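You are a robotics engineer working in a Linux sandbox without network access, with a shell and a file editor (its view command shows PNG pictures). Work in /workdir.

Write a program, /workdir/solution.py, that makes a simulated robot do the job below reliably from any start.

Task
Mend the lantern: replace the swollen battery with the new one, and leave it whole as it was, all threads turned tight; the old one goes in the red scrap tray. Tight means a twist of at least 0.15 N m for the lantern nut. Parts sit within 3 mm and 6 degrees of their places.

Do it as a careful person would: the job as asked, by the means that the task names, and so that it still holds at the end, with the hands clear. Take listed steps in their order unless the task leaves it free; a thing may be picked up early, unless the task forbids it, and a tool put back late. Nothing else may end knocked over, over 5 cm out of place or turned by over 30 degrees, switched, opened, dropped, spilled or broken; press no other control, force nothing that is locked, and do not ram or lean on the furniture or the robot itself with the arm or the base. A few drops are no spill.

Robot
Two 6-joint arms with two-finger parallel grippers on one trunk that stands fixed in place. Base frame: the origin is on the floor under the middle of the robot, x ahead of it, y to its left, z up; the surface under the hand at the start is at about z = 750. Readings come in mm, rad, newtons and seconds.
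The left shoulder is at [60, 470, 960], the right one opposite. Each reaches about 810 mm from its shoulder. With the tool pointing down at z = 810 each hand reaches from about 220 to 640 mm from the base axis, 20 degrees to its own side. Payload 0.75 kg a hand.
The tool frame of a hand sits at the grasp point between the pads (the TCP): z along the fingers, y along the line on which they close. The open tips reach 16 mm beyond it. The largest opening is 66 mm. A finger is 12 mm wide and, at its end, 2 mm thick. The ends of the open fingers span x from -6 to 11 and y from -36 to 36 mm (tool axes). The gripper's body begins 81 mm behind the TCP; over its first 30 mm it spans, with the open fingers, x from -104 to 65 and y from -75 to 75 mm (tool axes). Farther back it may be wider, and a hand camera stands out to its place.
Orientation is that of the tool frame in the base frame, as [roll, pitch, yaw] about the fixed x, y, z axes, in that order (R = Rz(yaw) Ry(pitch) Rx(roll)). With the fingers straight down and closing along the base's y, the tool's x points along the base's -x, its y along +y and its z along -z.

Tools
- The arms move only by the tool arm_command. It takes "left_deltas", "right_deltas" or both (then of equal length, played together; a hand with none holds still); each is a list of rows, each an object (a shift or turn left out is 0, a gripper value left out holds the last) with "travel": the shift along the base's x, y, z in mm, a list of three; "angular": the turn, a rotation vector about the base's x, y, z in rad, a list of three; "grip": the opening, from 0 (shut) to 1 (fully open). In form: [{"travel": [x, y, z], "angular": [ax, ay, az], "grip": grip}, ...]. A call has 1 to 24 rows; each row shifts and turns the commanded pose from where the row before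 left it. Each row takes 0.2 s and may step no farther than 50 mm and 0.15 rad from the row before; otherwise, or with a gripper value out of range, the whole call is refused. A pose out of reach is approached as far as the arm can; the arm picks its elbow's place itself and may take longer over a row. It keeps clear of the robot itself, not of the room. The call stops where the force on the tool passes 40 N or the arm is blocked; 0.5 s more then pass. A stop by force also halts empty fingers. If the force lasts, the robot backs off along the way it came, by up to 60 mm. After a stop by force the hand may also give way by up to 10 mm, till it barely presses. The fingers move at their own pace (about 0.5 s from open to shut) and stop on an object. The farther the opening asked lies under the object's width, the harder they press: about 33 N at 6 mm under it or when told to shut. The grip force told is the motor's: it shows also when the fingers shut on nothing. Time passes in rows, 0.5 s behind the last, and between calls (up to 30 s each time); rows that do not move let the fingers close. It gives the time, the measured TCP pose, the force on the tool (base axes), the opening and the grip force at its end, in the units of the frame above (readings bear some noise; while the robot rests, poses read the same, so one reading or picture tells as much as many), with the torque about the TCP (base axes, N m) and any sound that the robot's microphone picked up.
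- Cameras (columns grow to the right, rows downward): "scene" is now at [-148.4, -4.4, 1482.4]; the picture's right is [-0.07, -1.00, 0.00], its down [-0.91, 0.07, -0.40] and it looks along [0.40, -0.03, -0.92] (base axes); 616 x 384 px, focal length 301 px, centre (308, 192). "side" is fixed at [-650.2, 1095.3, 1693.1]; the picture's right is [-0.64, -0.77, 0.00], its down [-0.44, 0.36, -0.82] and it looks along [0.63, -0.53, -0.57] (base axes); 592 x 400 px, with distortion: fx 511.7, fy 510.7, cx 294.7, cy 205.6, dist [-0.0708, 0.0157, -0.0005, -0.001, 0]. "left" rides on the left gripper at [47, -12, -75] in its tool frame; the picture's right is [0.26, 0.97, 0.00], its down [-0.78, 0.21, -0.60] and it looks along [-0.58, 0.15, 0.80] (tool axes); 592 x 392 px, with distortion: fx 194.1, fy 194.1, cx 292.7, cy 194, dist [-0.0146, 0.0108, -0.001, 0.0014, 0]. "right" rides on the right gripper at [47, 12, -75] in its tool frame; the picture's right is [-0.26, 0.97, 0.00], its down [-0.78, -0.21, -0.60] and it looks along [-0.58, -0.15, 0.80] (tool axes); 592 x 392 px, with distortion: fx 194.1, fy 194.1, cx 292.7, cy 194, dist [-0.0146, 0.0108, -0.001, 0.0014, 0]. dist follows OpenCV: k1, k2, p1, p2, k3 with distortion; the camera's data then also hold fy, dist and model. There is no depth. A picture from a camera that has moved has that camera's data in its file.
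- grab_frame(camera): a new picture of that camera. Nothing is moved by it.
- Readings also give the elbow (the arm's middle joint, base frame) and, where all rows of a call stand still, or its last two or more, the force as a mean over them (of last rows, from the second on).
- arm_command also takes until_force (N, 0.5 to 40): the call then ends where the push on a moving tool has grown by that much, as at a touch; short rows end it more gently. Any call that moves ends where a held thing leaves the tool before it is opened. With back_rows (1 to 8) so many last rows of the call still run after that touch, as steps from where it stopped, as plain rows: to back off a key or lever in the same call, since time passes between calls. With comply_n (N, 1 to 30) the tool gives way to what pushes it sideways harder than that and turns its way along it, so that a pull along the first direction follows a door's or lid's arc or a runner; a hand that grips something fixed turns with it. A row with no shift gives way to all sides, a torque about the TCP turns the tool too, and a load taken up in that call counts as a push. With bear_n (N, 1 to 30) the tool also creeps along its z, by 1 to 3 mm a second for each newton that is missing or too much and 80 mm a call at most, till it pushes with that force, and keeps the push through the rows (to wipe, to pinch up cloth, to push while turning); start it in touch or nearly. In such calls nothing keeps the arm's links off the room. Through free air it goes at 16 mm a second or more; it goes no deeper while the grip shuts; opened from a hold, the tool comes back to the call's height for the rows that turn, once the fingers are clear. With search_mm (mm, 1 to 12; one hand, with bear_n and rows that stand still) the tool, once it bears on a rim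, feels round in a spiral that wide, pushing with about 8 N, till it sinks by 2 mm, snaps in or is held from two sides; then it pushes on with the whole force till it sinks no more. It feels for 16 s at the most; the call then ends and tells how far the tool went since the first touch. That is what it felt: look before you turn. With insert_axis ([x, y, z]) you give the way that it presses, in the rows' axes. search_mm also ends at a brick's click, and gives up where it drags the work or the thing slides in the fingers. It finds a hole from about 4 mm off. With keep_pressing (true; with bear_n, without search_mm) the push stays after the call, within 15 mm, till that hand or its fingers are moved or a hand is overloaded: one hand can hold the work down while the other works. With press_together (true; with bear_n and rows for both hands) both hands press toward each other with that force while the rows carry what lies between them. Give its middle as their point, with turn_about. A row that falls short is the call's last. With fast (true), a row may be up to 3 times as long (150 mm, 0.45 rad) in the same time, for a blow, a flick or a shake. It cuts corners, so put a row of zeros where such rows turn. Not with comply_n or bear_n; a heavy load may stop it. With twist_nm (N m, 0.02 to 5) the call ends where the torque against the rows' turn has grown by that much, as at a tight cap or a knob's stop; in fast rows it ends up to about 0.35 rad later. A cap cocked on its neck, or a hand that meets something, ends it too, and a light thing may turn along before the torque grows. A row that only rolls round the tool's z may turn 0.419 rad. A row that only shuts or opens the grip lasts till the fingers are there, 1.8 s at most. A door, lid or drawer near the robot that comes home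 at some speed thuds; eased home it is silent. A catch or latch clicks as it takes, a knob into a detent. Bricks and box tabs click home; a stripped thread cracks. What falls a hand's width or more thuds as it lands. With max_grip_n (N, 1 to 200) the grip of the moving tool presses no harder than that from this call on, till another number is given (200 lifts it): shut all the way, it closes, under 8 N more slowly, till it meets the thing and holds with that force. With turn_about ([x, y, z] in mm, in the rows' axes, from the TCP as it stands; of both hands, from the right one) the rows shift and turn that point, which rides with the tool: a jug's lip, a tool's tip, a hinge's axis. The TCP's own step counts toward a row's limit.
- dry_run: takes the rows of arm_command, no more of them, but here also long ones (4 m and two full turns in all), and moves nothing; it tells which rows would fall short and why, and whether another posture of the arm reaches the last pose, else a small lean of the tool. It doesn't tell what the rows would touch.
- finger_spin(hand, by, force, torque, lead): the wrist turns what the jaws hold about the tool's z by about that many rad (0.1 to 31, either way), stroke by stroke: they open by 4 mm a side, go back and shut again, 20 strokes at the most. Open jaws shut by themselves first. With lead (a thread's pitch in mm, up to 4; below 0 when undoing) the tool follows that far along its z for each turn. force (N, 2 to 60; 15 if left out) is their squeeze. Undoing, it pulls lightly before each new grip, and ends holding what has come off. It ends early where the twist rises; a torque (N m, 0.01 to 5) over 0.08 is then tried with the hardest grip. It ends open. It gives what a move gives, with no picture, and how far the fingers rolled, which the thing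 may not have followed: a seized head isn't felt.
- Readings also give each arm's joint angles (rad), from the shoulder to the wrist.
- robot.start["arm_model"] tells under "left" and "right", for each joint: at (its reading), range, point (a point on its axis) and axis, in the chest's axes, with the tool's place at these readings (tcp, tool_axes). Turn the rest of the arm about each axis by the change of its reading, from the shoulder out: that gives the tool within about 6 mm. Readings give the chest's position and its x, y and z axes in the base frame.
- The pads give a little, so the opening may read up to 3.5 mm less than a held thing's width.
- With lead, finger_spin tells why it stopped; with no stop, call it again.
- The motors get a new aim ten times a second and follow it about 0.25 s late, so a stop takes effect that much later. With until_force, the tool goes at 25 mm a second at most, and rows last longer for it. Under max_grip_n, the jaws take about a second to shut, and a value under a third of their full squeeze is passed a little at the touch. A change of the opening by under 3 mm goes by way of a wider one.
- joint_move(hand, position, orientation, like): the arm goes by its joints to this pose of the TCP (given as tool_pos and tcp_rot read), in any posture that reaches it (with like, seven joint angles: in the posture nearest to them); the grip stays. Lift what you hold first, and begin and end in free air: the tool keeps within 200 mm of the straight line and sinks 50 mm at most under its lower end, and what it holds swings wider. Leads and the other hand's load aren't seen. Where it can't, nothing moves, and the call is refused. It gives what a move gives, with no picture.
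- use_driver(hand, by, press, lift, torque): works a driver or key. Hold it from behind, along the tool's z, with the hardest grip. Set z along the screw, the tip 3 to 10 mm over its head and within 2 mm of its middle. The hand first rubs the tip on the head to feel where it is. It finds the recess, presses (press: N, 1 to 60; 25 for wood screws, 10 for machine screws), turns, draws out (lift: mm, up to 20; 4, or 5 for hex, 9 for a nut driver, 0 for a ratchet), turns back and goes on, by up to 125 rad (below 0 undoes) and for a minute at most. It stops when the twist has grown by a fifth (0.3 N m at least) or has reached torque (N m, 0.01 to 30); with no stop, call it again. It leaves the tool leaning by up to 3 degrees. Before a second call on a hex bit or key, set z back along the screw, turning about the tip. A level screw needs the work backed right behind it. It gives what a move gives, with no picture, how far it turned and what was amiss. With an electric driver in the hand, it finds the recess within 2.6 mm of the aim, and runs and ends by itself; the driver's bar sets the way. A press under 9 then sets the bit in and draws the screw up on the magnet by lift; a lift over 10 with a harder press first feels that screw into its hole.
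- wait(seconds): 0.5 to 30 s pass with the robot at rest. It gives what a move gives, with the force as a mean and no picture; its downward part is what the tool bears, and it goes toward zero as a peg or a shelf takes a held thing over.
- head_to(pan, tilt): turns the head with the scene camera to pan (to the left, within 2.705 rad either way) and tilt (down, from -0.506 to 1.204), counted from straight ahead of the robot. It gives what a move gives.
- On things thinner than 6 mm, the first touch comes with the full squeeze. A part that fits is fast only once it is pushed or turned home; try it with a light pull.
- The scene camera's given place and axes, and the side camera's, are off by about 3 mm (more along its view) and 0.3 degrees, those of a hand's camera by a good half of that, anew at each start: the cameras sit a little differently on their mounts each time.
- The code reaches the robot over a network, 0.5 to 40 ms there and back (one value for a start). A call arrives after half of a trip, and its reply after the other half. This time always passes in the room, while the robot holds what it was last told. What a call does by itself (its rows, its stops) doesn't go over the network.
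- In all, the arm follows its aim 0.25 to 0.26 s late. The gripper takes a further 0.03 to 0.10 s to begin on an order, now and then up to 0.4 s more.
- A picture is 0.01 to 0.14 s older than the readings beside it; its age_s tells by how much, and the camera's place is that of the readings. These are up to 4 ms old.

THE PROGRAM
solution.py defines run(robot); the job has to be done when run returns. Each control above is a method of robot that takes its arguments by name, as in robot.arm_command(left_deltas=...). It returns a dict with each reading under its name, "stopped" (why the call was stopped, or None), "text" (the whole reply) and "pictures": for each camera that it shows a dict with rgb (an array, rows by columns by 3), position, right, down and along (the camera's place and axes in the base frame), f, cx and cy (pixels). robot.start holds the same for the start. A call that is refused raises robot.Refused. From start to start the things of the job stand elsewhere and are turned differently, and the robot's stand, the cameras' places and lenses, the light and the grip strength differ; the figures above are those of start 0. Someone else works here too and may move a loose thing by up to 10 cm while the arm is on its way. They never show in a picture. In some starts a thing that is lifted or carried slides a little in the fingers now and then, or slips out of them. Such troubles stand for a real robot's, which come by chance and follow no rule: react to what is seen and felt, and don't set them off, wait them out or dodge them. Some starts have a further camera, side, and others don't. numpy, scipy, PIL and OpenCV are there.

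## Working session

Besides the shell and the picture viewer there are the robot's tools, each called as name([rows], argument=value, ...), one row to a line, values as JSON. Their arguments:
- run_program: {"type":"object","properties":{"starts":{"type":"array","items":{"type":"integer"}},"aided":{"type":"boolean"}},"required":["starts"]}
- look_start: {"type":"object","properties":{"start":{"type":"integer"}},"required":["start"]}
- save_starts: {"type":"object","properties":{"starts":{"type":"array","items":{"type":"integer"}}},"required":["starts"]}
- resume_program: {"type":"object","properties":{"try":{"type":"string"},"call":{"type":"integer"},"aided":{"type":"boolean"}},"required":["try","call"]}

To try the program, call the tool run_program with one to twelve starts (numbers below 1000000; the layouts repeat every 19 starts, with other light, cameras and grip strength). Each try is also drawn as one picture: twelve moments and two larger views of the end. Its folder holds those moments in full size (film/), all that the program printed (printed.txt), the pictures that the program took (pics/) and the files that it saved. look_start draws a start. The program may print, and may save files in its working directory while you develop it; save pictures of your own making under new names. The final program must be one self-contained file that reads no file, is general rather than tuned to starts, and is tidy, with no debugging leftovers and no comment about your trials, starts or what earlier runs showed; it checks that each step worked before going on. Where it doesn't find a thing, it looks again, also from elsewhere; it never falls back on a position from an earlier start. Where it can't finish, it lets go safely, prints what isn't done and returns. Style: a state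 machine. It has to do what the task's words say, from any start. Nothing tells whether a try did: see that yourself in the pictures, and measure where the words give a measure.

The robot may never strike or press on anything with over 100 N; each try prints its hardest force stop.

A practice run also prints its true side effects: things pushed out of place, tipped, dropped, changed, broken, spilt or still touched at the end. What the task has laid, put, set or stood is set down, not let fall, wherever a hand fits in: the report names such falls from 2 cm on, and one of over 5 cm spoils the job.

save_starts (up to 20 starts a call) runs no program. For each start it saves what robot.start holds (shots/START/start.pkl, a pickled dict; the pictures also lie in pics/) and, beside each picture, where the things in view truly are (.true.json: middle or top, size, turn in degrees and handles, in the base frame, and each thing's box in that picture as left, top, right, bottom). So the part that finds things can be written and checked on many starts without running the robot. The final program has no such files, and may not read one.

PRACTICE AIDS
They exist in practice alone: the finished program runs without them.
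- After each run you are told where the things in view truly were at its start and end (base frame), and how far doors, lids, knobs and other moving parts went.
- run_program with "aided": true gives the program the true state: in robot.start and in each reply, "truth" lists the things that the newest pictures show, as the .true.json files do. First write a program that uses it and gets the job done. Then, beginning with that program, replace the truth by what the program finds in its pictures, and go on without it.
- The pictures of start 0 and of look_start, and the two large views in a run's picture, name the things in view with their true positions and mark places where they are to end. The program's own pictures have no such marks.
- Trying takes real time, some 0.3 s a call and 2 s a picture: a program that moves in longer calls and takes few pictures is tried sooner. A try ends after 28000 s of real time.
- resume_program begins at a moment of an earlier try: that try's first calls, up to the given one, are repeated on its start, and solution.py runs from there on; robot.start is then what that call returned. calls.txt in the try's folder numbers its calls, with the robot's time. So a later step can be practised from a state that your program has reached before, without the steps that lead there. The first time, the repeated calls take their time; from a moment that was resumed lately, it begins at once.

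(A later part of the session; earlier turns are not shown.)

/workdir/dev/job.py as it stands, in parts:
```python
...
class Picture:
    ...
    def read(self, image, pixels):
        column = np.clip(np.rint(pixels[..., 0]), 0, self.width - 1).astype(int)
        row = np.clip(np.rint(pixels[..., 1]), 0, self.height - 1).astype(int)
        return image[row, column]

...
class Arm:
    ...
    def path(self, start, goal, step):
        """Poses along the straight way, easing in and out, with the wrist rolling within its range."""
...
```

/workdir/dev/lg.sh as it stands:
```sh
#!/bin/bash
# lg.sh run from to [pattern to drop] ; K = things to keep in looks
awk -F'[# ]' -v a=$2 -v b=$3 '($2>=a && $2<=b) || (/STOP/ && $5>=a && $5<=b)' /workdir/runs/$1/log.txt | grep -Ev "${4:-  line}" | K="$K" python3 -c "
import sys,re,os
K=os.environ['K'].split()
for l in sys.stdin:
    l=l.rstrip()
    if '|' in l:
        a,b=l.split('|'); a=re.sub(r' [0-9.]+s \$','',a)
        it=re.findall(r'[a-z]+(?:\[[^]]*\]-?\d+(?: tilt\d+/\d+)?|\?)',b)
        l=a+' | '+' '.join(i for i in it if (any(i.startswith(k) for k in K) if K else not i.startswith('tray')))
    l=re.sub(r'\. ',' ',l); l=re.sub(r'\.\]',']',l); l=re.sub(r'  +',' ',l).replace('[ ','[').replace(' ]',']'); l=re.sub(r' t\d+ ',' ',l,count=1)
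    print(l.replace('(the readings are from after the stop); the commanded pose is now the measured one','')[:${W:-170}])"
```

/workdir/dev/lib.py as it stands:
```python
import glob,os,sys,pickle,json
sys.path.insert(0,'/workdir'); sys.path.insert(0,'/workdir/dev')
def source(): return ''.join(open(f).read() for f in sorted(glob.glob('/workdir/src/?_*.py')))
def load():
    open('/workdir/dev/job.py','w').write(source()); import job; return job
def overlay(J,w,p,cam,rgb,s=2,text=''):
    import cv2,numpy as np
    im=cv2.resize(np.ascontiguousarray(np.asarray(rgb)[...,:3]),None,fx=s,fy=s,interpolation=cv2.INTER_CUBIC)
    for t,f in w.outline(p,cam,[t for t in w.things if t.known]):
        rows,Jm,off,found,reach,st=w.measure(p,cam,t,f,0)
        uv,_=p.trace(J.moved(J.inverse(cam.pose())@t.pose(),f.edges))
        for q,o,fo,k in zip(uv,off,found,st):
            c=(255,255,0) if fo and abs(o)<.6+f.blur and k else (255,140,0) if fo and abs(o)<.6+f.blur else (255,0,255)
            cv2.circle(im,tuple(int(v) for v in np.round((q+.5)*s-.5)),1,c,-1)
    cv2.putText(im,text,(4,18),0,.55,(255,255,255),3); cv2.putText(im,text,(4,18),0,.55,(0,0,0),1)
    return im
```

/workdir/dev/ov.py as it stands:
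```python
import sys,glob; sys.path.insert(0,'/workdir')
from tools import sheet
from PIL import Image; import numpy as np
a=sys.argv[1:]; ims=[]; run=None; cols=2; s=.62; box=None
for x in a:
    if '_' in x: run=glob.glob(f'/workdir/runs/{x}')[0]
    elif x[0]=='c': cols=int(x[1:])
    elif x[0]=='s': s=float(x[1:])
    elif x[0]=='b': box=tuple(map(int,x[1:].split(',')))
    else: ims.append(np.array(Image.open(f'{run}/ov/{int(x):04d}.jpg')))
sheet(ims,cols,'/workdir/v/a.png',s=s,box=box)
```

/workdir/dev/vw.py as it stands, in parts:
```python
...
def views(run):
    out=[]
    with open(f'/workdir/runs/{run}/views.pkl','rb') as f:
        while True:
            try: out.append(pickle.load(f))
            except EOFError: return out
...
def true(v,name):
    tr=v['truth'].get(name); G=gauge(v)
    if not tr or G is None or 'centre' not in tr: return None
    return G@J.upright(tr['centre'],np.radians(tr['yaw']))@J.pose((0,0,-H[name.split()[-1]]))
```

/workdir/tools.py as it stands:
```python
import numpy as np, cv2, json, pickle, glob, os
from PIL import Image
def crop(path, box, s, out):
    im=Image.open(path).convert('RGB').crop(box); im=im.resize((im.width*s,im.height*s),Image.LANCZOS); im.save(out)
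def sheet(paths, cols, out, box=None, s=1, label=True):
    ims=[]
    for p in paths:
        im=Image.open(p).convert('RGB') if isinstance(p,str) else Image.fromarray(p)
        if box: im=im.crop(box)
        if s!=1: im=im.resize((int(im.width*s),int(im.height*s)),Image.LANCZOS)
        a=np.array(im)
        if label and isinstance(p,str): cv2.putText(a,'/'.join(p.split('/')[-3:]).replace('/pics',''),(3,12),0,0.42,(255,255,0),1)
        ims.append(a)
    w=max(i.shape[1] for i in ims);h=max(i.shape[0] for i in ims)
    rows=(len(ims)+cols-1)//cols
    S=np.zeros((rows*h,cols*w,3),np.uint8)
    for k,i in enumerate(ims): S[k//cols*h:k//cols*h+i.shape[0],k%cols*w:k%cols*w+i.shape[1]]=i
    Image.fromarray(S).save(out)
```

View /workdir/v/a.png

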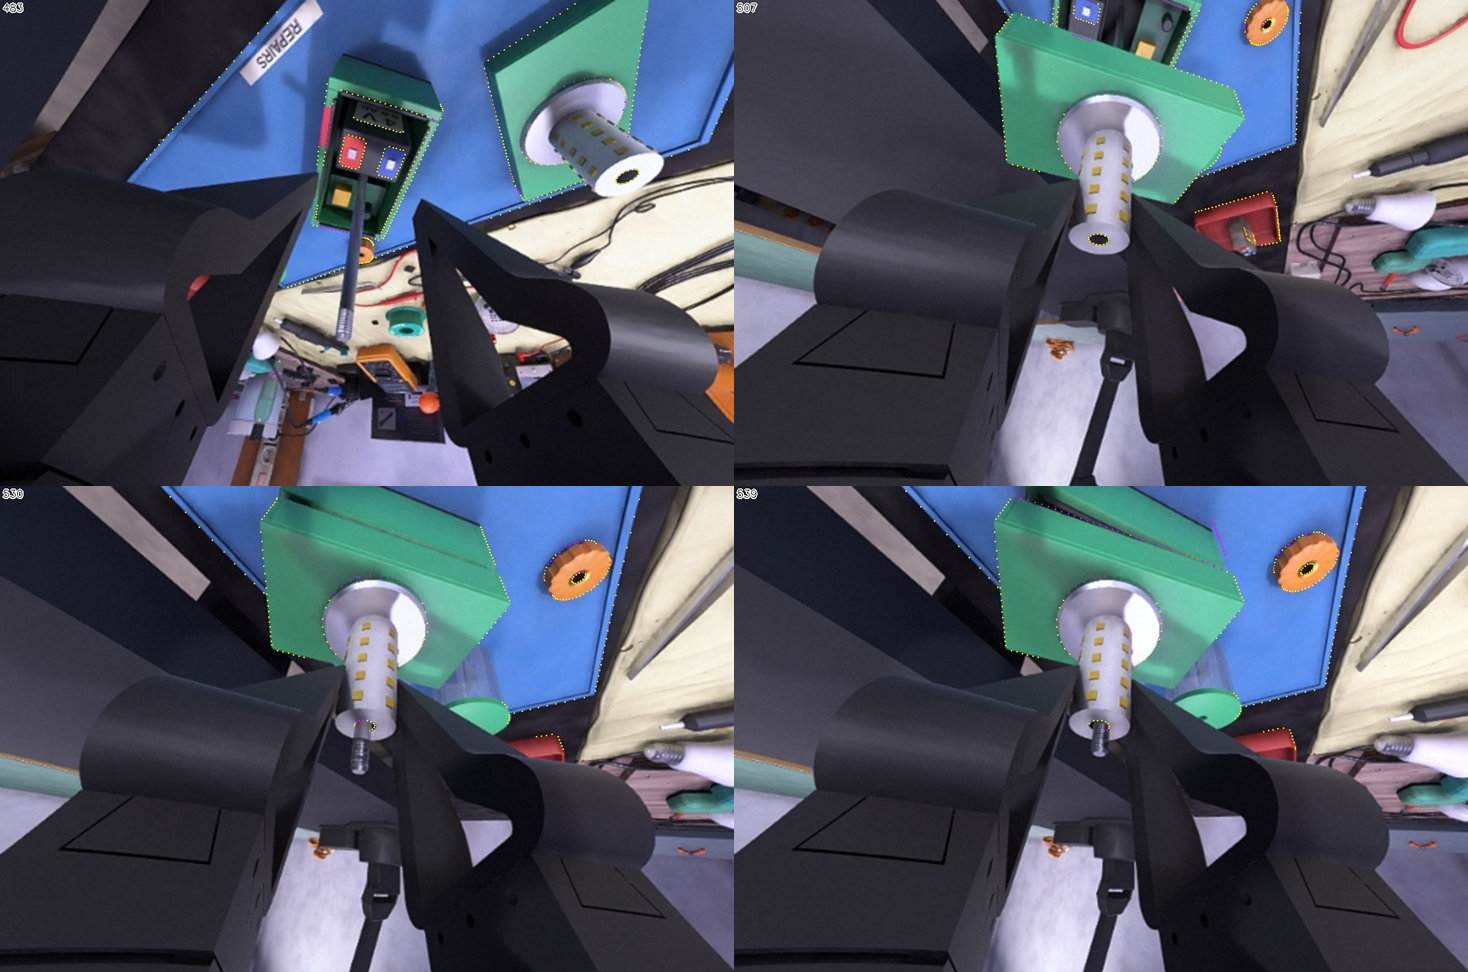

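```bash
cd /workdir; for r in 011_start{1,5,6,8,9} 010_start0 009_start0 009_start15; do echo $r; awk '/STATE/{s=$4} /lower .*-10.0/{printf "%s:%s>%s ", substr(s,5,4), $4, $6} /SETBACK/{printf "[SB] "} END{print ""}' runs/$r/log.txt | sed 's/\.\.-10\.0//g'; done; K="base nut" W=150 dev/lg.sh 011_start1 845 925 | grep -v "grip" | head -120
```

```text
011_start1
rew_:20.0>19.6 rew_:20.0>-0.8 ve_g:20.0>0.0 ve_d:20.0>0.4 p_ol:20.0>1.7 p_ol:40.0>-1.0 new_:20.0>0.9 new_:20.0>0.9 new_:20.0>1.3 [SB] new_:20.0>0.8 new_:20.0>1.1 new_:20.0>0.9 [SB] new_:20.0>1.0 new_:57.0>0.7 deck:106.0>2.5 [SB] deck:106.0>2.7 [SB] deck:106.0>3.1 deck:9.8>3.4 deck:10.2>4.8 deck:10.1>3.3 deck:9.7>5.3 deck:11.6>6.2 [SB] deck:20.0>0.8 [SB] deck:106.0>4.1 deck:9.2>3.0 deck:9.0>0.4 glob:82.0>-0.6 [SB] t_nu:8.0>-0.7 [SB] t_nu:8.0>-0.2 [SB] t_nu:8.0>-0.1 [SB] t_nu:8.0>-0.3 [SB] t_nu:8.0>-0.6 [SB] t_nu:8.0>-0.5 [SB] 
011_start5
rew_:20.0>1.6 ve_g:20.0>-0.5 ve_d:20.0>0.4 p_ol:20.0>-0.1 p_ol:40.0>-1.0 new_:57.0>1.4 deck:106.0>0.3 glob:82.0>-1.1 t_nu:8.0>-0.5 [SB] t_nu:8.0>-0.5 
011_start6
rew_:20.0>-1.7 ve_g:20.0>-0.9 ve_d:20.0>0.3 p_ol:40.0>-1.6 new_:20.0>1.0 new_:20.0>-0.1 new_:20.0>-0.1 [SB] new_:57.0>27.8 new_:33.9>27.9 new_:34.2>27.9 new_:34.2>1.0 deck:106.0>-0.2 glob:82.0>0.1 t_nu:8.0>-0.8 
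011_start8
rew_:20.0>0.3 ve_g:20.0>-0.7 ve_d:20.0>-0.7 p_ol:20.0>0.6 p_ol:40.0>-0.4 new_:20.0>0.7 new_:20.0>-0.1 new_:20.0>0.6 [SB] new_:57.0>0.3 deck:106.0>-1.4 glob:82.0>-0.6 t_nu:8.0>-1.9 
011_start9
rew_:20.0>-0.8 ve_g:20.0>-0.9 ve_d:20.0>-0.1 p_ol:20.0>0.3 p_ol:40.0>-1.3 new_:20.0>1.1 new_:20.0>0.7 new_:57.0>0.2 deck:106.0>1.4 glob:82.0>3.5 glob:9.5>4.1 glob:10.0>3.7 [SB] glob:20.0>0.2 [SB] glob:82.0>1.7 t_nu:8.0>-2.0 
010_start0

009_start0
rew_:20.0>-1.1 ve_g:20.0>-0.6 ve_d:20.0>-0.6 p_ol:40.0>-2.9 new_:57.0>-1.9 deck:106.0>-1.1 glob:82.0>-0.8 t_nu:8.0>-2.5 
009_start15
rew_:20.0>-1.5 ve_g:20.0>-0.7 ve_d:20.0>-0.4 p_ol:20.0>-2.4 [SB] [SB] [SB] [SB] [SB] [SB] [SB] 
#845 look l [329.2 48.2 893.6] y-66.9 t11.8 g53.5 | base[3.6 -1.1 0.5]-0
#849 look l [329.1 48.4 932.7] y-66.9 t11.6 g65.9 | base[3.6 -1.4 0.5]-0
#849 STATE start_nut
#849 plan lantern nut None 0.0s
#849 plan lantern nut None 0.0s
#849 SETBACK start_nut Setback('no arm can bring the lantern nut to a free spot')
#849 RECOVER
#852 STATE start_nut
#854 look l [400 15.5 959.6] y-42.1 t0.6 g38.1 | base[0.7 2.2 0.5]-0 nut[-3.1 5.1 -0]0
#856 look l [407.3 5.5 814.8] y-41.9 t0.3 g38.1 | nut[3.2 -2 -0]0
#858 look l [413 -2.5 813.4] y-41.9 t0.1 g38.1 | nut[3.3 -2.3 -0]0
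#863 lower 22.0..0.0 -> -1.1
#864 look l [413.5 -2.4 773.7] y-41.9 t0.1 g38.1 | nut[3.3 -2.2 -0]0
#867 look l [413 -1.3 790.8] y-41.9 t0.7 g26.7 | nut[3.3 -3 -0.7]0
#870 look l [324.1 51.5 945.8] y94.6 t1.7 g26.7 | nut[2.4 -1.9 -0.8]0 tilt2/1 base[3.9 -3.2 0.5]-1
#872 look l [326.3 47.8 929] y93.9 t0.8 g26.7 | nut[2.6 -1.4 -0.8]0 tilt1/0 base[3.7 -3.1 0.5]-1
#878 lower 8.0..-10.0 -> -0.7
#879 look l [326.4 45.7 920.3] y94.1 t1.6 g26.7 | nut[1.6 -1.7 -0.4]0 base[2.6 -3.1 0.5]-0
#880 turn [-5.3, 4.0] thread 0.84 nutz 147.5 yaw 135.6 gap 26.7 tq 0.06
#883 look l [323.2 45.2 933.2] y150.5 t1.2 g26.7 | nut[2.3 -2.1 -0.7]0 tilt1/2 base[2.8 -3.3 0.2]-0
#883 pull: in hand True
#883 SETBACK start_nut Setback('the nut has not caught the thread')
#883 RECOVER
#884 STATE start_nut
#887 look l [326.6 46.7 934.4] y94.3 t2.3 g26.7 | nut[1.9 -2.1 -0.6]0 tilt2/0 base[2.4 -3 0.5]-0
#894 look l [324.6 48.7 927.1] y94.2 t2.3 g26.7 | nut[1.8 -2 -0]0 tilt2/1 base[2.5 -3 0.5]-0
#899 look l [325.9 46.8 928.8] y94.2 t2.3 g26.7 | nut[2.1 -1.9 -0.4]0 tilt2/0 base[2.5 -2.9 0.5]-0
#903 lower 8.0..-10.0 -> -0.2
#904 look l [326.3 46 920.2] y94.3 t2.5 g26.7 | nut[2.4 -1.8 -0.1]0 tilt2/0 base[2.6 -1.9 0.5]-0
#905 turn [-5.3, 4.0] thread 0.84 nutz 147.5 yaw 135.6 gap 26.5 tq 0.05
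#908 look l [322.7 44.6 934.9] y150.7 t2.7 g26.5 | nut[2 -1.8 -0.5]0 tilt3/1 base[2.7 -2.3 0.2]-0
#908 pull: in hand True
#908 SETBACK start_nut Setback('the nut has not caught the thread')
#908 RECOVER
#909 STATE start_nut
#912 look l [325.3 46.7 935.9] y94.2 t3.1 g26.5 | nut[1.5 -2 -0.9]0 tilt4/0 base[2.6 -2.2 0.5]-0
#914 look l [325.7 46.4 927.8] y94.1 t3.0 g26.5 | nut[1.8 -1.3 -0.1]0 tilt3/0 base[2.6 -2.1 0.5]-0
#918 lower 8.0..-10.0 -> -0.1
#919 look l [326.1 46.6 920] y94.2 t2.9 g26.5 | nut[2.3 -1.1 -1]0 tilt3/0 base[2.7 -2.1 0.5]-0
#920 turn [-5.3, 4.0] thread 0.84 nutz 147.5 yaw 135.6 gap 26.5 tq 0.0
#923 look l [324.3 46.3 935] y150.8 t3.1 g26.5 | nut[2.1 -2.3 -0.8]0 tilt4/0 base[2.9 -2.6 0.4]-1
#923 pull: in hand True
#923 SETBACK start_nut Setback('the nut has not caught the thread')
#923 RECOVER
#924 STATE start_nut
```

```bash
cd /workdir; grep -n "SETBACK" runs/011_start{5,6,8,9}/log.txt | cut -c1-150;  K="base globe" W=150 dev/lg.sh 011_start9 440 560 | grep -v "grip" | head -60
```

```text
runs/011_start5/log.txt:461:#448 t587 SETBACK start_nut Setback('the nut has not caught the thread')
runs/011_start6/log.txt:364:#351 t424 SETBACK fit_new_battery Setback('no arm can bring the new battery to its place')
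runs/011_start8/log.txt:379:#368 t478 SETBACK fit_new_battery Setback('no arm can bring the new battery to its place')
runs/011_start9/log.txt:530:#506 t625 SETBACK fit_globe Setback('the goal has moved')
runs/011_start9/log.txt:581:#551 t686 SETBACK fit_globe Setback('the goal has moved')
#443 look r [434.3 -58.6 1096.6] y66.9 t22.4 g66.1 | base[6.4 -3.9 0.5]1 globe[3.1 -5.5 -0]0
#445 look r [437.2 -59.6 860.8] y67.0 t22.7 g66.1 | base[6.4 -0.7 0.5]2 globe[3.1 -5.5 -0]0
#450 lower 22.0..0.0 -> -2.0
#451 look r [436.8 -61.3 819.3] y66.6 t22.7 g66.1 | base[6.2 -1 0.5]2 globe[3.1 -5.5 -0]0
#454 look r [436.5 -61.8 835.5] y66.6 t22.4 g53.6 | globe[3.1 -6.6 1.1]0 tilt1/1 base[7.7 1.5 0.5]2
#454 plan lantern globe ('right', 'lean -0.41', '[406.7 58.5 830] y129.5 t0.0') 0.0s
#457 look r [406.8 55.8 985.2] y62.0 t23.0 g53.6 | globe[4.6 -7 0.8]0 base[6.7 -6 0.5]1
#464 look r [404.7 49.3 973.9] y60.5 t23.6 g53.6 | globe[4.6 -6.2 0.5]0 tilt1/0 base[6.8 -5.6 0.5]1
#485 lower 82.0..-10.0 -> 3.5
#486 look r [405.8 52.4 896] y60.2 t24.5 g53.6 | globe[4 -5.7 0.5]0 tilt1/1 base[7.8 -3.7 0.5]4
#488 look r [404.9 51.8 899.3] y60.1 t24.2 g53.6 | globe[4.2 -6.3 -0.2]0 tilt1/0 base[6.7 -5.2 0.5]3
#492 look r [406.4 52.9 903] y61.9 t24.3 g53.6 | globe[4.6 -6.1 0.5]0 tilt1/0 base[6.7 -5 0.5]3
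#495 lower 9.5..-10.0 -> 4.1
#496 look r [407.3 54.2 896.6] y62.1 t24.6 g53.6 | globe[4.7 -5.8 0]0 tilt1/0 base[5.8 -5 -0.5]2 tilt1/0
#498 look r [407.4 54.7 902.2] y62.1 t24.4 g53.6 | globe[4.8 -5.1 -0.5]0 base[7.3 -4.2 -0.5]3
#503 lower 10.0..-10.0 -> 3.7
#504 look r [408 54.9 896.5] y61.8 t25.5 g53.6 | globe[4.7 -4.4 -0.2]0 tilt1/1 base[6.4 -5.2 -0.5]2 tilt1/0
#506 look r [407.3 55.6 903.2] y61.6 t25.3 g53.6 | globe[5.1 -4.8 -0.5]0 base[9.1 25.8 0.5]-88
#506 SETBACK fit_globe Setback('the goal has moved')
#506 RECOVER
#507 STATE fit_globe
#507 plan lantern globe None 0.0s
#507 plan lantern globe ('right', 'lean -0.44', '[369.3 -21.1 756] y134.2 t0.0') 2.8s
#510 look r [366.8 -21.2 988.8] y65.7 t25.4 g53.6 | globe[4.4 -4.5 0.1]0 tilt1/0 base[10.1 25.7 0.5]-88
#512 look r [369 -22.1 840.2] y65.6 t25.6 g53.6 | globe[4.6 -4.4 0.6]0 tilt1/0
#517 lower 20.0..-10.0 -> 0.2
#518 look r [369 -20.9 818.9] y66.3 t25.6 g53.6 | globe[3.7 -4.3 0.3]0
#522 look r [369.7 -20.5 859] y66.2 t25.2 g66.1 | globe[4.7 -4.2 -0]0
#522 plan lantern globe ('left', 'lean 0.00', '[410.2 84.8 830] y173.8 t0.0') 0.0s
#527 look l [320.5 53.4 1101.3] y-90.8 t0.4 g66.1 | globe[4.6 -4.4 -0]0
#529 look l [367.3 -24.1 860.2] y-90.9 t0.4 g66.1 | globe[4.4 -4.5 -0]0
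#535 lower 22.0..0.0 -> -4.2
#536 look l [364.9 -21.8 816.9] y-90.8 t0.7 g66.1 | globe[4.5 -4.5 -0]0
#539 look l [366.7 -21.5 819.6] y-91.0 t0.3 g66.1 | globe[4.5 -4.6 -0]0
#548 look l [368.7 -23.6 847.1] y-90.9 t0.6 g55.5 | globe[4.1 -5.9 -1.4]0 tilt1/1
#548 plan lantern globe ('left', 'lean 0.00', '[410.2 84.8 830] y173.8 t0.0') 0.0s
#551 look l [408.3 81.6 992.5] y-51.6 t0.6 g55.5 | globe[5.3 -6.5 -1]0 tilt1/0 base[6.9 -5 0.5]2
#551 SETBACK fit_globe Setback('the goal has moved')
#551 RECOVER
#552 STATE fit_globe
#552 plan lantern globe ('left', 'lean 0.00', '[406.9 54 830] y151.2 t0.0') 0.0s
#554 look l [404.1 50.8 992.7] y-74.1 t0.5 g55.5 | globe[4.5 -6.4 -1.9]0 tilt1/0 base[6.7 -4.5 0.5]2
```

```bash
cd /workdir/dev; cat > phase.py <<'E'
import sys,re
from vw import *
np.set_printoptions(linewidth=200,suppress=True,precision=1)
for run in sys.argv[1:]:
    L=open(f'/workdir/runs/{run}/log.txt').read()
    a=int(re.search(r'#(\d+) t\d+ STATE start_nut',L)[1]); m=re.search(r'#(\d+) t\d+ STATE screw_nut',L); b=int(m[1]) if m else a+130
    V=views(run); out=[]
    for i,v in enumerate(V):
        n,bs=v['truth'].get('lantern nut'),v['truth'].get('lantern base')
        if n and bs and (i==3 or a<=v['n']<=b+12 or i>=len(V)-2):
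            d=np.array(n['centre'])-bs['centre']
            if np.hypot(*d[:2])<12 and d[2]<100: out.append(f"{v['n']}:{d[0]:.0f},{d[1]:.0f},{n['centre'][2]-764:.0f} y{(n['yaw']-bs['yaw'])%360:.0f} t{n['tilt']}")
    print(run,' | '.join(out)); print(re.findall(r'turn .*thread (\S+).*tq (\S+)',L)[-3:])
print(V[3]['truth']['lantern nut'])
E
OMP_NUM_THREADS=1 python phase.py 011_start{1,5,6,8,9} 009_start0
```

```text
011_start1 16:0,1,142 y0 t0 | 872:0,-1,157 y252 t1 | 879:0,-3,148 y252 t0 | 883:-4,-3,162 y309 t1 | 887:0,-2,163 y252 t2 | 894:-2,0,155 y252 t2 | 899:-1,-2,157 y252 t2 | 904:-1,-2,148 y252 t2 | 908:-4,-3,164 y308 t3 | 912:-1,-1,165 y252 t4 | 914:-1,-2,156 y251 t3 | 919:-1,-2,149 y251 t3 | 923:-3,-1,164 y308 t4 | 927:-1,-2,164 y246 t4 | 930:-1,-2,157 y246 t3 | 940:0,-2,148 y246 t4 | 950:-1,-2,156 y246 t2 | 958:0,-3,149 y246 t2 | 962:-1,-6,163 y304 t3 | 966:0,-2,155 y245 t9 | 973:0,-3,155 y245 t3 | 981:0,-2,149 y245 t3 | 985:-3,-5,161 y302 t5
[('0.84', '0.05'), ('0.84', '0.04'), ('0.84', '0.02')]
011_start5 18:1,0,142 y0 t0 | 438:2,1,158 y218 t2 | 444:4,-1,149 y218 t1 | 448:0,-3,163 y274 t3 | 452:3,0,163 y217 t4 | 459:3,0,157 y217 t3 | 465:1,0,149 y216 t1 | 469:1,1,158 y288 t1 | 475:0,1,147 y287 t0 | 477:0,1,147 y287 t0 | 514:1,0,143 y228 t0 | 530:1,1,143 y69 t0
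[('5.44', '0.25'), ('5.48', '0.31'), ('5.52', '0.28')]
011_start6 16:1,1,142 y0 t0 | 567:1,-1,156 y218 t2 | 575:1,0,148 y217 t0 | 579:2,0,155 y276 t0 | 585:1,0,147 y276 t0 | 592:1,0,146 y336 t0 | 638:1,0,142 y296 t0 | 661:1,0,142 y100 t0
[('6.32', '0.22'), ('6.36', '0.35'), ('6.40', '0.27')]
011_start8 18:1,0,142 y0 t0 | 543:0,0,157 y299 t1 | 550:-1,1,158 y299 t1 | 552:-1,1,158 y299 t1 | 561:1,0,148 y300 t0 | 565:1,-1,157 y0 t0 | 571:1,0,147 y0 t0 | 578:1,0,146 y60 t0 | 620:1,0,142 y15 t0 | 636:1,0,142 y250 t0
[('6.10', '0.27'), ('6.14', '0.33'), ('6.17', '0.46')]
011_start9 16:1,0,142 y0 t0 | 607:-1,4,157 y263 t1 | 613:0,2,157 y262 t1 | 620:0,0,148 y262 t0 | 624:1,0,156 y318 t0 | 630:1,1,147 y314 t0 | 638:0,1,146 y11 t0 | 702:0,1,142 y43 t0 | 720:1,1,142 y214 t0
[('6.12', '0.18'), ('6.16', '0.35'), ('6.19', '0.45')]
009_start0 16:1,0,142 y0 t0 | 369:1,1,162 y244 t1 | 376:1,0,148 y243 t0 | 380:1,-1,157 y299 t1 | 386:1,-1,147 y300 t0 | 394:1,0,146 y359 t0 | 415:1,0,144 y171 t0 | 423:1,0,143 y227 t0
[]
{'name': 'lantern nut', 'centre': [275.0, 182.0, 906.0], 'size': [28.0, 28.0, 16.0], 'yaw': -94.0, 'tilt': 0, 'foot_top_z': [898.0, 914.0]}
```

```bash
cd /workdir; K="base nut" W=150 dev/lg.sh 011_start1 870 906 XXX; K="base nut" W=150 dev/lg.sh 011_start5 436 446 XXX; python dev/ov.py 011_start1 899 904 c2 s1 b200,60,1000,560
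```

```text
#870 look l [324.1 51.5 945.8] y94.6 t1.7 g26.7 | nut[2.4 -1.9 -0.8]0 tilt2/1 base[3.9 -3.2 0.5]-1
#871 line l [327.6 47.2 928.9] err [0.5 1.3 0.3] [3 -1 1] F [-7.1, 11.5, -0.7]
#872 look l [326.3 47.8 929] y93.9 t0.8 g26.7 | nut[2.6 -1.4 -0.8]0 tilt1/0 base[3.7 -3.1 0.5]-1
#873 line l [327.4 47.2 929.1] err [1.1 -0.5 1.7] [-3 -2 -1] F [-3.3, 3.0, -3.3]
#874 line l [327.4 47.2 929.1] err [1.1 -0.5 1.8] [-3 0 -1] F [3.2, -3.7, -0.6]
#875 line l [327.4 47.2 929.1] err [0.1 -0 0.9] [-1 0 0] F [7.7, -10.1, 0.2]
#876 line l [327.4 47.2 924.6] err [0 0.1 0.7] [-3 -3 0] F [1.6, -2.8, 4.2]
#877 line l [327.4 47.2 920.1] err [0.3 0 0.6] [-4 -2 2] F [1.9, -2.7, 4.7]
#878 line l [327.4 47.2 915.6] err [0.9 -0.9 4.8] [-8 -6 2] F [3.8, -4.6, 13.9]
#878 lower 8.0..-10.0 -> -0.7
#879 look l [326.4 45.7 920.3] y94.1 t1.6 g26.7 | nut[1.6 -1.7 -0.4]0 base[2.6 -3.1 0.5]-0
#880 turn [-5.3, 4.0] thread 0.84 nutz 147.5 yaw 135.6 gap 26.7 tq 0.06
#882 line l [325.5 46.2 934.7] err [-0.4 0.4 -1.4] [6 4 -1] F [0.3, 0.7, -5.6]
#883 look l [323.2 45.2 933.2] y150.5 t1.2 g26.7 | nut[2.3 -2.1 -0.7]0 tilt1/2 base[2.8 -3.3 0.2]-0
#883 pull: in hand True
#883 SETBACK start_nut Setback('the nut has not caught the thread')
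#883 RECOVER
#884 STATE start_nut
#886 line l [327 47.8 934.9] err [1 -0.3 -0.1] [0 -3 3] F [9.1, -13.4, 0.9]
#887 look l [326.6 46.7 934.4] y94.3 t2.3 g26.7 | nut[1.9 -2.1 -0.6]0 tilt2/0 base[2.4 -3 0.5]-0
#888 line l [327.1 47.8 928.3] err [0.7 0.8 -2.5] [7 1 -1] F [-5.5, 7.5, -0.9]
#889 line l [327.1 47.8 928.3] err [-0.1 0.1 -2.3] [5 3 -0] F [0.6, 0.2, -6.0]
#890 line l [327.1 47.8 928.3] err [0.7 -0.7 -0.7] [-2 1 -0] F [7.0, -10.1, -1.0]
#891 line l [327.1 47.8 928.3] err [-1.2 1.6 -0.5] [12 7 1] F [2.3, -1.7, -4.1]
#892 line l [327.1 47.8 928.3] err [-0.6 -0.7 -0.1] [-2 2 -7] F [5.4, -9.8, -0.8]
#893 line l [327.1 47.8 928.3] err [-0.6 1.4 -1.2] [7 4 -2] F [-1.0, 1.5, -0.3]
#894 look l [324.6 48.7 927.1] y94.2 t2.3 g26.7 | nut[1.8 -2 -0]0 tilt2/1 base[2.5 -3 0.5]-0
#895 line l [327.2 47.8 928.4] err [1.2 -0.6 2.3] [-2 -4 -2] F [-3.9, 5.9, -3.0]
#896 line l [327.2 47.8 928.4] err [1.5 -0.8 2.2] [-4 -4 3] F [5.3, -7.9, 2.5]
#897 line l [327.2 47.8 928.4] err [0.9 -0.1 0.5] [-2 -2 2] F [5.6, -6.6, 1.8]
#898 line l [327.2 47.8 928.4] err [0.1 -0.4 0.6] [-0 -2 -2] F [0.4, -0.4, -1.3]
#899 look l [325.9 46.8 928.8] y94.2 t2.3 g26.7 | nut[2.1 -1.9 -0.4]0 tilt2/0 base[2.5 -2.9 0.5]-0
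#900 line l [327.3 47.8 928.5] err [-0.3 0.4 0.8] [2 -0 -1] F [-4.2, 5.4, 0.3]
#901 line l [327.3 47.8 924] err [-0.1 0.2 0.7] [-1 -2 -1] F [2.1, -1.3, 4.9]
#902 line l [327.3 47.8 919.5] err [0.2 0.1 0.9] [-2 -3 0] F [0.8, -0.9, 7.3]
#903 line l [327.3 47.8 915] err [0.7 -1 5.3] [-8 -6 0] F [3.3, -5.1, 14.3]
#903 lower 8.0..-10.0 -> -0.2
#904 look l [326.3 46 920.2] y94.3 t2.5 g26.7 | nut[2.4 -1.8 -0.1]0 tilt2/0 base[2.6 -1.9 0.5]-0
#905 turn [-5.3, 4.0] thread 0.84 nutz 147.5 yaw 135.6 gap 26.5 tq 0.05
#436 look l [316.4 191.8 948.7] y104.6 t2.2 g26.6 | nut[3 2.6 -0.4]0 tilt3/1 base[3 3.5 0.5]0
#437 line l [316.5 188.6 930.3] err [-0.5 0.6 0.8] [2 -1 3] F [1.5, -1.2, 3.4]
#438 look l [318.3 188.9 930.9] y104.4 t1.3 g26.6 | nut[2.9 2.7 -1.2]0 tilt2/1 base[2.9 3.3 0.5]0
#439 line l [316.3 188.5 930.4] err [-0.9 0.6 0.4] [4 -4 -1] F [7.2, -7.0, -0.3]
#440 line l [316.3 188.5 930.4] err [0.4 -0.3 1.4] [1 -1 -2] F [-5.7, 7.4, -2.8]
#441 line l [316.3 188.5 925.9] err [-0.6 0.4 0.3] [-4 -6 -2] F [1.4, -0.6, 3.9]
#442 line l [316.3 188.5 921.4] err [0.6 -0.9 1.8] [-9 -7 -2] F [0.3, -0.6, 4.6]
#443 line l [316.3 188.5 916.9] err [0.8 -1.3 5] [-8 -14 2] F [2.5, -3.3, 14.1]
#443 lower 8.0..-10.0 -> -0.5
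#444 look l [319.8 186.7 922] y104.4 t2.5 g26.5 | nut[2.5 2.4 -1.1]0 tilt1/1 base[3 3.1 0.5]0
#445 turn [-5.3, 4.0] thread 0.84 nutz 147.5 yaw 151.2 gap 26.5 tq 0.05
```

View /workdir/v/a.png

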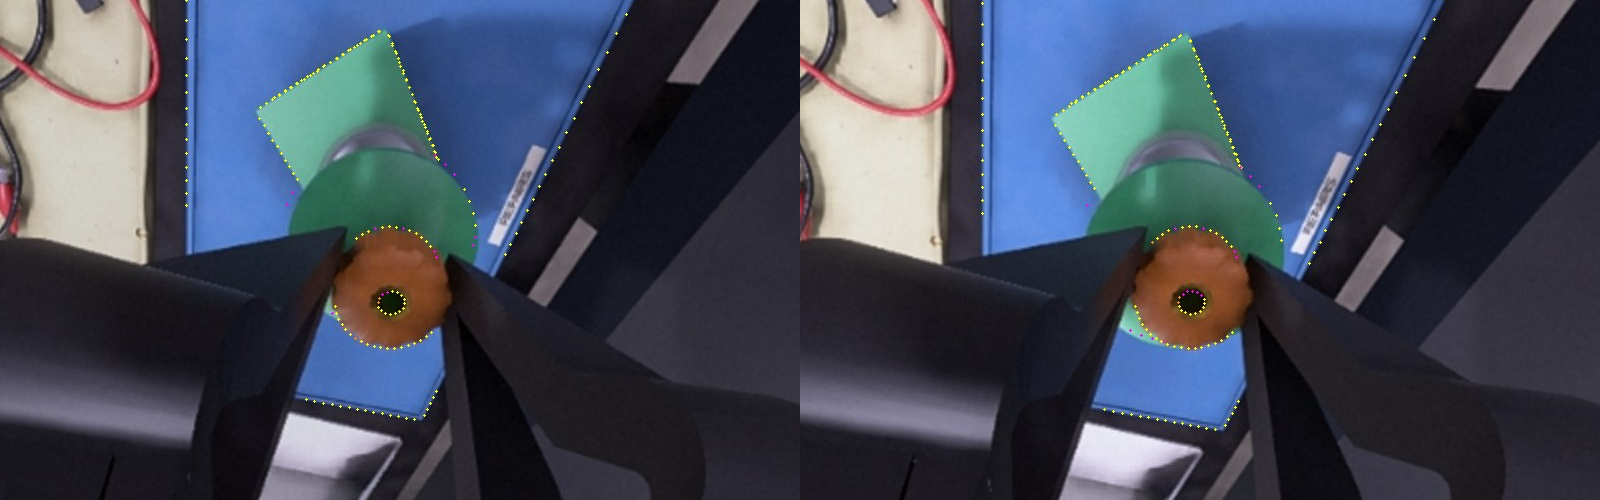

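```bash
cd /workdir/dev; cat > mount.py <<'E'
import sys,re
from vw import *
from scipy.spatial.transform import Rotation
np.set_printoptions(linewidth=200,suppress=True,precision=2)
for run in sys.argv[1:]:
    raw={}
    for l in open(f'/workdir/runs/{run}/raw.txt'):
        m=re.match(r'#(\d+) (\w) .*-> \[([^\]]*)\]',l); raw[int(m[1])]=(m[2],np.array([float(x) for x in m[3].split(',')]))
    for side in 'lr':
        A=[];B=[]
        for v in views(run):
            if v['tool'] is None or v['n']-1 not in raw or raw[v['n']-1][0]!=side: continue
            p=v['pic']; R=np.column_stack([p['right'],p['down'],p['along']])
            A.append(np.hstack([R,np.eye(3)])); B.append(np.array(p['position'])-raw[v['n']-1][1])
        if len(A)<8: continue
        A=np.vstack(A);B=np.hstack(B)
        for cols in (3,6):
            x=np.linalg.lstsq(A[:,:cols],B,rcond=None)[0]; r=(B-A[:,:cols]@x).reshape(-1,3)
            print(run,side,len(r),x,'rms',r.std(0),'max',np.abs(r).max(0))
E
OMP_NUM_THREADS=1 python mount.py 011_start{1,5,9}; grep -n "grab_frame" ../runs/011_start1/calls.txt | head -3 | cut -c1-400; python - <<'E'
import sys; sys.path.insert(0,'/workdir/dev')
from vw import *
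v=views('011_start1')[20]; print(v['pic'])
E
```

```text
8:8 10.6 s grab_frame
10:10 16.2 s grab_frame
13:13 21.0 s grab_frame
{'position': array([371.7,  25.9, 851.6]), 'right': array([0.3922, 0.9197, 0.0161]), 'down': array([ 0.7651, -0.3358,  0.5494]), 'along': array([ 0.5106, -0.2033, -0.8354]), 'f': 194.1, 'cx': 292.7, 'cy': 194.0, 'fy': 194.1, 'dist': array([-0.0146,  0.0108, -0.001 ,  0.0014,  0.    ]), 'model': 'radial', 'age_s': 0.035}Traceback (most recent call last):
  File "/workdir/dev/mount.py", line 7, in <module>
    for l in open(f'/workdir/runs/{run}/raw.txt'):
             ~~~~^^^^^^^^^^^^^^^^^^^^^^^^^^^^^^^^
FileNotFoundError: [Errno 2] No such file or directory: '/workdir/runs/011_start1/raw.txt'
```

```bash
cd /workdir/dev; ls ../runs/*/raw.txt; ls ../runs/011_start1 | grep -v ck_; sed -i 's/^for run in sys.argv\[1:\]:/for run in sys.argv[1:]:/' mount.py; OMP_NUM_THREADS=1 python mount.py $(ls ../runs/*/raw.txt | cut -d/ -f3); ls ../runs/011_start1/pics | head -8; cat ../runs/011_start1/pics/$(ls ../runs/011_start1/pics | grep json | sed -n 8p) | head -50 | tr -d ' \n'
```

```text
../runs/012_start12/raw.txt
calls.txt
film
film.png
log.txt
ov
pics
printed.txt
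solution.py
views.pkl
012_start12 l 10 [  0.47   5.01 -90.57] rms [0.24 0.29 0.14] max [0.69 0.77 0.23]
012_start12 l 10 [  0.07   1.41 -83.96   1.3   -0.32   7.42] rms [0.13 0.11 0.14] max [0.28 0.2  0.23]
000_left.json
000_left.png
000_right.json
000_right.png
000_scene.json
000_scene.png
000_side.json
000_side.png
{"position":[363.2,54.8,1094.8],"right":[-0.2575,-0.9657,-0.0329],"down":[-0.7598,0.1814,0.6243],"along":[-0.5969,0.1857,-0.7805],"f":194.1,"cx":292.7,"cy":194.0,"fy":194.1,"dist":[-0.0146,0.0108,-0.001,0.0014,0],"model":"radial","age_s":0.023}
```

```bash
cd /workdir; cat > solution.py <<'E'
import numpy as np
from scipy.spatial.transform import Rotation
np.set_printoptions(linewidth=200,suppress=True,precision=2)
def show(r,g):
    p=g['pictures']['left']; R=Rotation.from_euler('xyz',r['left_tcp_rot']).as_matrix(); C=np.column_stack([p['right'],p['down'],p['along']])
    print(r['left_tool_pos'],g.get('left_tool_pos'),R.T@(np.array(p['position'])-r['left_tool_pos']),Rotation.from_matrix(R.T@C).as_rotvec()*100)
def run(robot):
    show(robot.start,robot.start)
    for k in range(5):
        r=robot.arm_command(left_deltas=[dict(angular=[0,0,0.4 if k<2 else -0.4])]*3+[dict(travel=[0,0,0])])
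        g=robot.grab_frame(camera='left')
        if k==0: print(list(g),g['text'][:600])
        show(r,g)
E
```

```text
(no output)
```

run_program(starts=[1], aided=true)

```text
start 1: the program ran to its end; ended at 7 s after 10 calls; force stops 0; side effects: none; picture: runs/015_start1/film.png
truly, at the start (base frame, mm): lantern base middle [310.0, 65.0, 830.0], turned -45.0 degrees; new battery middle [395.0, 107.0, 788.0], turned 89.0 degrees; lantern deck middle [310.0, 66.0, 845.0], turned -45.0 degrees; lantern globe middle [310.0, 66.0, 864.0], turned -45.0 degrees; lantern nut middle [310.0, 66.0, 906.0], turned -45.0 degrees; red scrap tray inside top [365.0, -304.0, 754.0], turned -86.0 degrees; blue repair board middle [326.0, 54.0, 754.0], turned -87.0 degrees; black tester clip middle [546.0, 209.0, 755.0], turned -56.0 degrees; red tester clip middle [534.0, 152.0, 755.0], turned -98.0 degrees; lantern leaflet middle [319.0, 501.0, 883.0], turned -92.0 degrees; red probe plug middle [545.0, 124.0, 754.0], turned -98.0 degrees; black probe lead middle [546.0, 119.0, 754.0]; black probe plug middle [574.0, 197.0, 754.0], turned -56.0 degrees; driver chip middle [483.0, 30.0, 751.0], turned -50.0 degrees; faulty led board middle [587.0, 112.0, 778.0], turned -104.0 degrees; green hook clip lead middle [571.0, 350.0, 752.0]
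truly, at the end (base frame, mm): lantern base middle [310.0, 65.0, 830.0], turned -45.0 degrees; new battery middle [395.0, 107.0, 788.0], turned 89.0 degrees; lantern deck middle [310.0, 66.0, 845.0], turned -45.0 degrees; lantern globe middle [310.0, 66.0, 864.0], turned -45.0 degrees; lantern nut middle [310.0, 66.0, 906.0], turned -45.0 degrees; red scrap tray inside top [365.0, -304.0, 754.0], turned -86.0 degrees; blue repair board middle [326.0, 54.0, 754.0], turned -87.0 degrees; black tester clip middle [546.0, 209.0, 755.0], turned -56.0 degrees; red tester clip middle [534.0, 152.0, 755.0], turned -98.0 degrees; lantern leaflet middle [319.0, 501.0, 883.0], turned -92.0 degrees; red probe plug middle [545.0, 124.0, 754.0], turned -98.0 degrees; black probe lead middle [546.0, 119.0, 754.0]; black probe plug middle [574.0, 197.0, 754.0], turned -56.0 degrees; driver chip middle [483.0, 30.0, 751.0], turned -50.0 degrees; faulty led board middle [587.0, 112.0, 778.0], turned -104.0 degrees; green hook clip lead middle [571.0, 350.0, 752.0]
[351.3, 227.7, 1043.8] [351.3, 227.7, 1043.8] [ 47.52 -13.28 -75.69] [-54.14 -41.91 126.36]
['stopped', 'text', 'taken', 'truth', 'pictures'] taken
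[351.3, 228.2, 1043.8] None [ 48.31 -12.18 -75.42] [-54.23 -41.77 126.31]
[350.6, 229.5, 1045.7] None [ 47.4  -11.17 -75.27] [-54.41 -41.85 126.39]
[351.5, 229.2, 1045.5] None [ 48.5  -12.5  -75.52] [-54.4  -41.73 126.38]
[352.4, 228.6, 1044.5] None [ 47.77 -13.47 -75.81] [-54.16 -41.97 126.34]
[351.7, 228.5, 1044.9] None [ 46.32 -13.8  -75.44] [-54.47 -42.   126.32]
```

```bash
cd /workdir/dev; cat > events.py <<'E'
"""jumps of things that no hand was near"""
import sys
from vw import *
np.set_printoptions(linewidth=200,suppress=True,precision=0)
for run in sys.argv[1:]:
    last={}; tools=[]; print(run)
    for v in views(run):
        if v['tool'] is not None: tools.append((v['n'],v['tool'][:3,3]))
        for n,t in v['truth'].items():
            c=t.get('centre',t.get('top'))
            if c is None: continue
            c=np.array(c)
            if n in last and np.linalg.norm(c-last[n][1])>6:
                near=min([np.linalg.norm(p-q) for k,p in tools if k>=last[n][0] for q in (c,last[n][1])],default=999)
                if near>62 and not (n in('lantern base','lantern deck','lantern globe','swollen battery','new battery') and np.linalg.norm(c-last[n][1])<20 and near<170): print('  ',last[n][0],'->',v['n'],n,last[n][1],c-last[n][1],'near',round(near),'tilt',t.get('tilt'))
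            last[n]=(v['n'],c)
E
OMP_NUM_THREADS=1 python events.py 011_start{1,3,5,6,8,9,12,14} 009_start{0,14,15} 2>&1 | cut -c1-140 | head -70
```

```text
011_start1
011_start3
   77 -> 81 lantern base [499. 163. 831.] [-97. -81.   2.] near 101 tilt 3
   77 -> 81 lantern deck [500. 163. 845.] [-99. -82.   3.] near 87 tilt 3
   77 -> 81 lantern globe [500. 162. 864.] [-98. -81.   3.] near 68 tilt 3
   101 -> 105 lantern base [373. 100. 847.] [-20. -28.  -2.] near 84 tilt 38
   101 -> 105 lantern deck [378.  96. 860.] [-17. -22.  -3.] near 70 tilt 38
   105 -> 107 lantern base [353.  72. 845.] [-20. -20. -62.] near 67 tilt 85
   105 -> 107 lantern deck [361.  74. 857.] [-11. -15. -71.] near 66 tilt 87
011_start5
011_start6
011_start8
011_start9
011_start12
   40 -> 48 lantern base [489. 114. 830.] [  7. -40.  15.] near 83 tilt 22
   40 -> 48 lantern deck [490. 113. 845.] [  2. -37.  14.] near 70 tilt 22
   48 -> 57 lantern base [496.  74. 845.] [ 27.   1. -13.] near 95 tilt 3
   48 -> 57 lantern deck [492.  76. 859.] [ 30.  -1. -12.] near 82 tilt 3
   48 -> 57 lantern globe [487.  81. 877.] [ 34.  -6. -11.] near 65 tilt 3
011_start14
   121 -> 127 lantern base [448.  69. 836.] [20. -2. -4.] near 93 tilt 4
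   121 -> 127 lantern deck [450.  69. 851.] [20. -3. -4.] near 78 tilt 4
009_start0
009_start14
009_start15
```

```bash
cd /workdir/dev; ls ../shots/1 ../shots/1/pics; python - <<'E'
import sys,json,glob
from vw import *
for run in sorted(glob.glob('/workdir/runs/*/views.pkl')):
    run=run.split('/')[-2]; s=run.split('start')[1]
    f=glob.glob(f'/workdir/shots/{s}/**/*scene*.true.json',recursive=True)
    if not f or run[:3]>'011': continue
    T=json.load(open(f[0])); T=T if isinstance(T,list) else T.get('things',T)
    T={t['name']:t for t in T}; V=views(run); out={}
    for v in V[:4]:
        for n,t in v['truth'].items():
            k='centre' if 'centre' in t else 'top'
            if n in T and k in t and k in T[n] and np.abs(np.array(t[k])-T[n][k]).max()>3: out[n]=(v['n'],(np.array(t[k])-T[n][k]).tolist())
    print(run,out)
E
```

```text
../shots/1:
pics
start.pkl

../shots/1/pics:
000_left.json
000_left.png
000_left.true.json
000_right.json
000_right.png
000_right.true.json
000_scene.json
000_scene.png
000_scene.true.json
000_side.json
000_side.png
000_side.true.json
009_start0 {}
009_start14 {}
009_start15 {}
010_start0 {'lantern base': (540, [-28.0, 13.0, 5.0]), 'new battery': (540, [-17.0, 206.0, 12.0]), 'lantern deck': (540, [-33.0, 14.0, 4.0]), 'lantern globe': (540, [-39.0, 14.0, 3.0]), 'lantern nut': (540, [-50.0, 15.0, 2.0])}
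011_start1 {}
011_start12 {}
011_start14 {}
011_start3 {}
011_start5 {}
011_start6 {}
011_start8 {}
011_start9 {}
```

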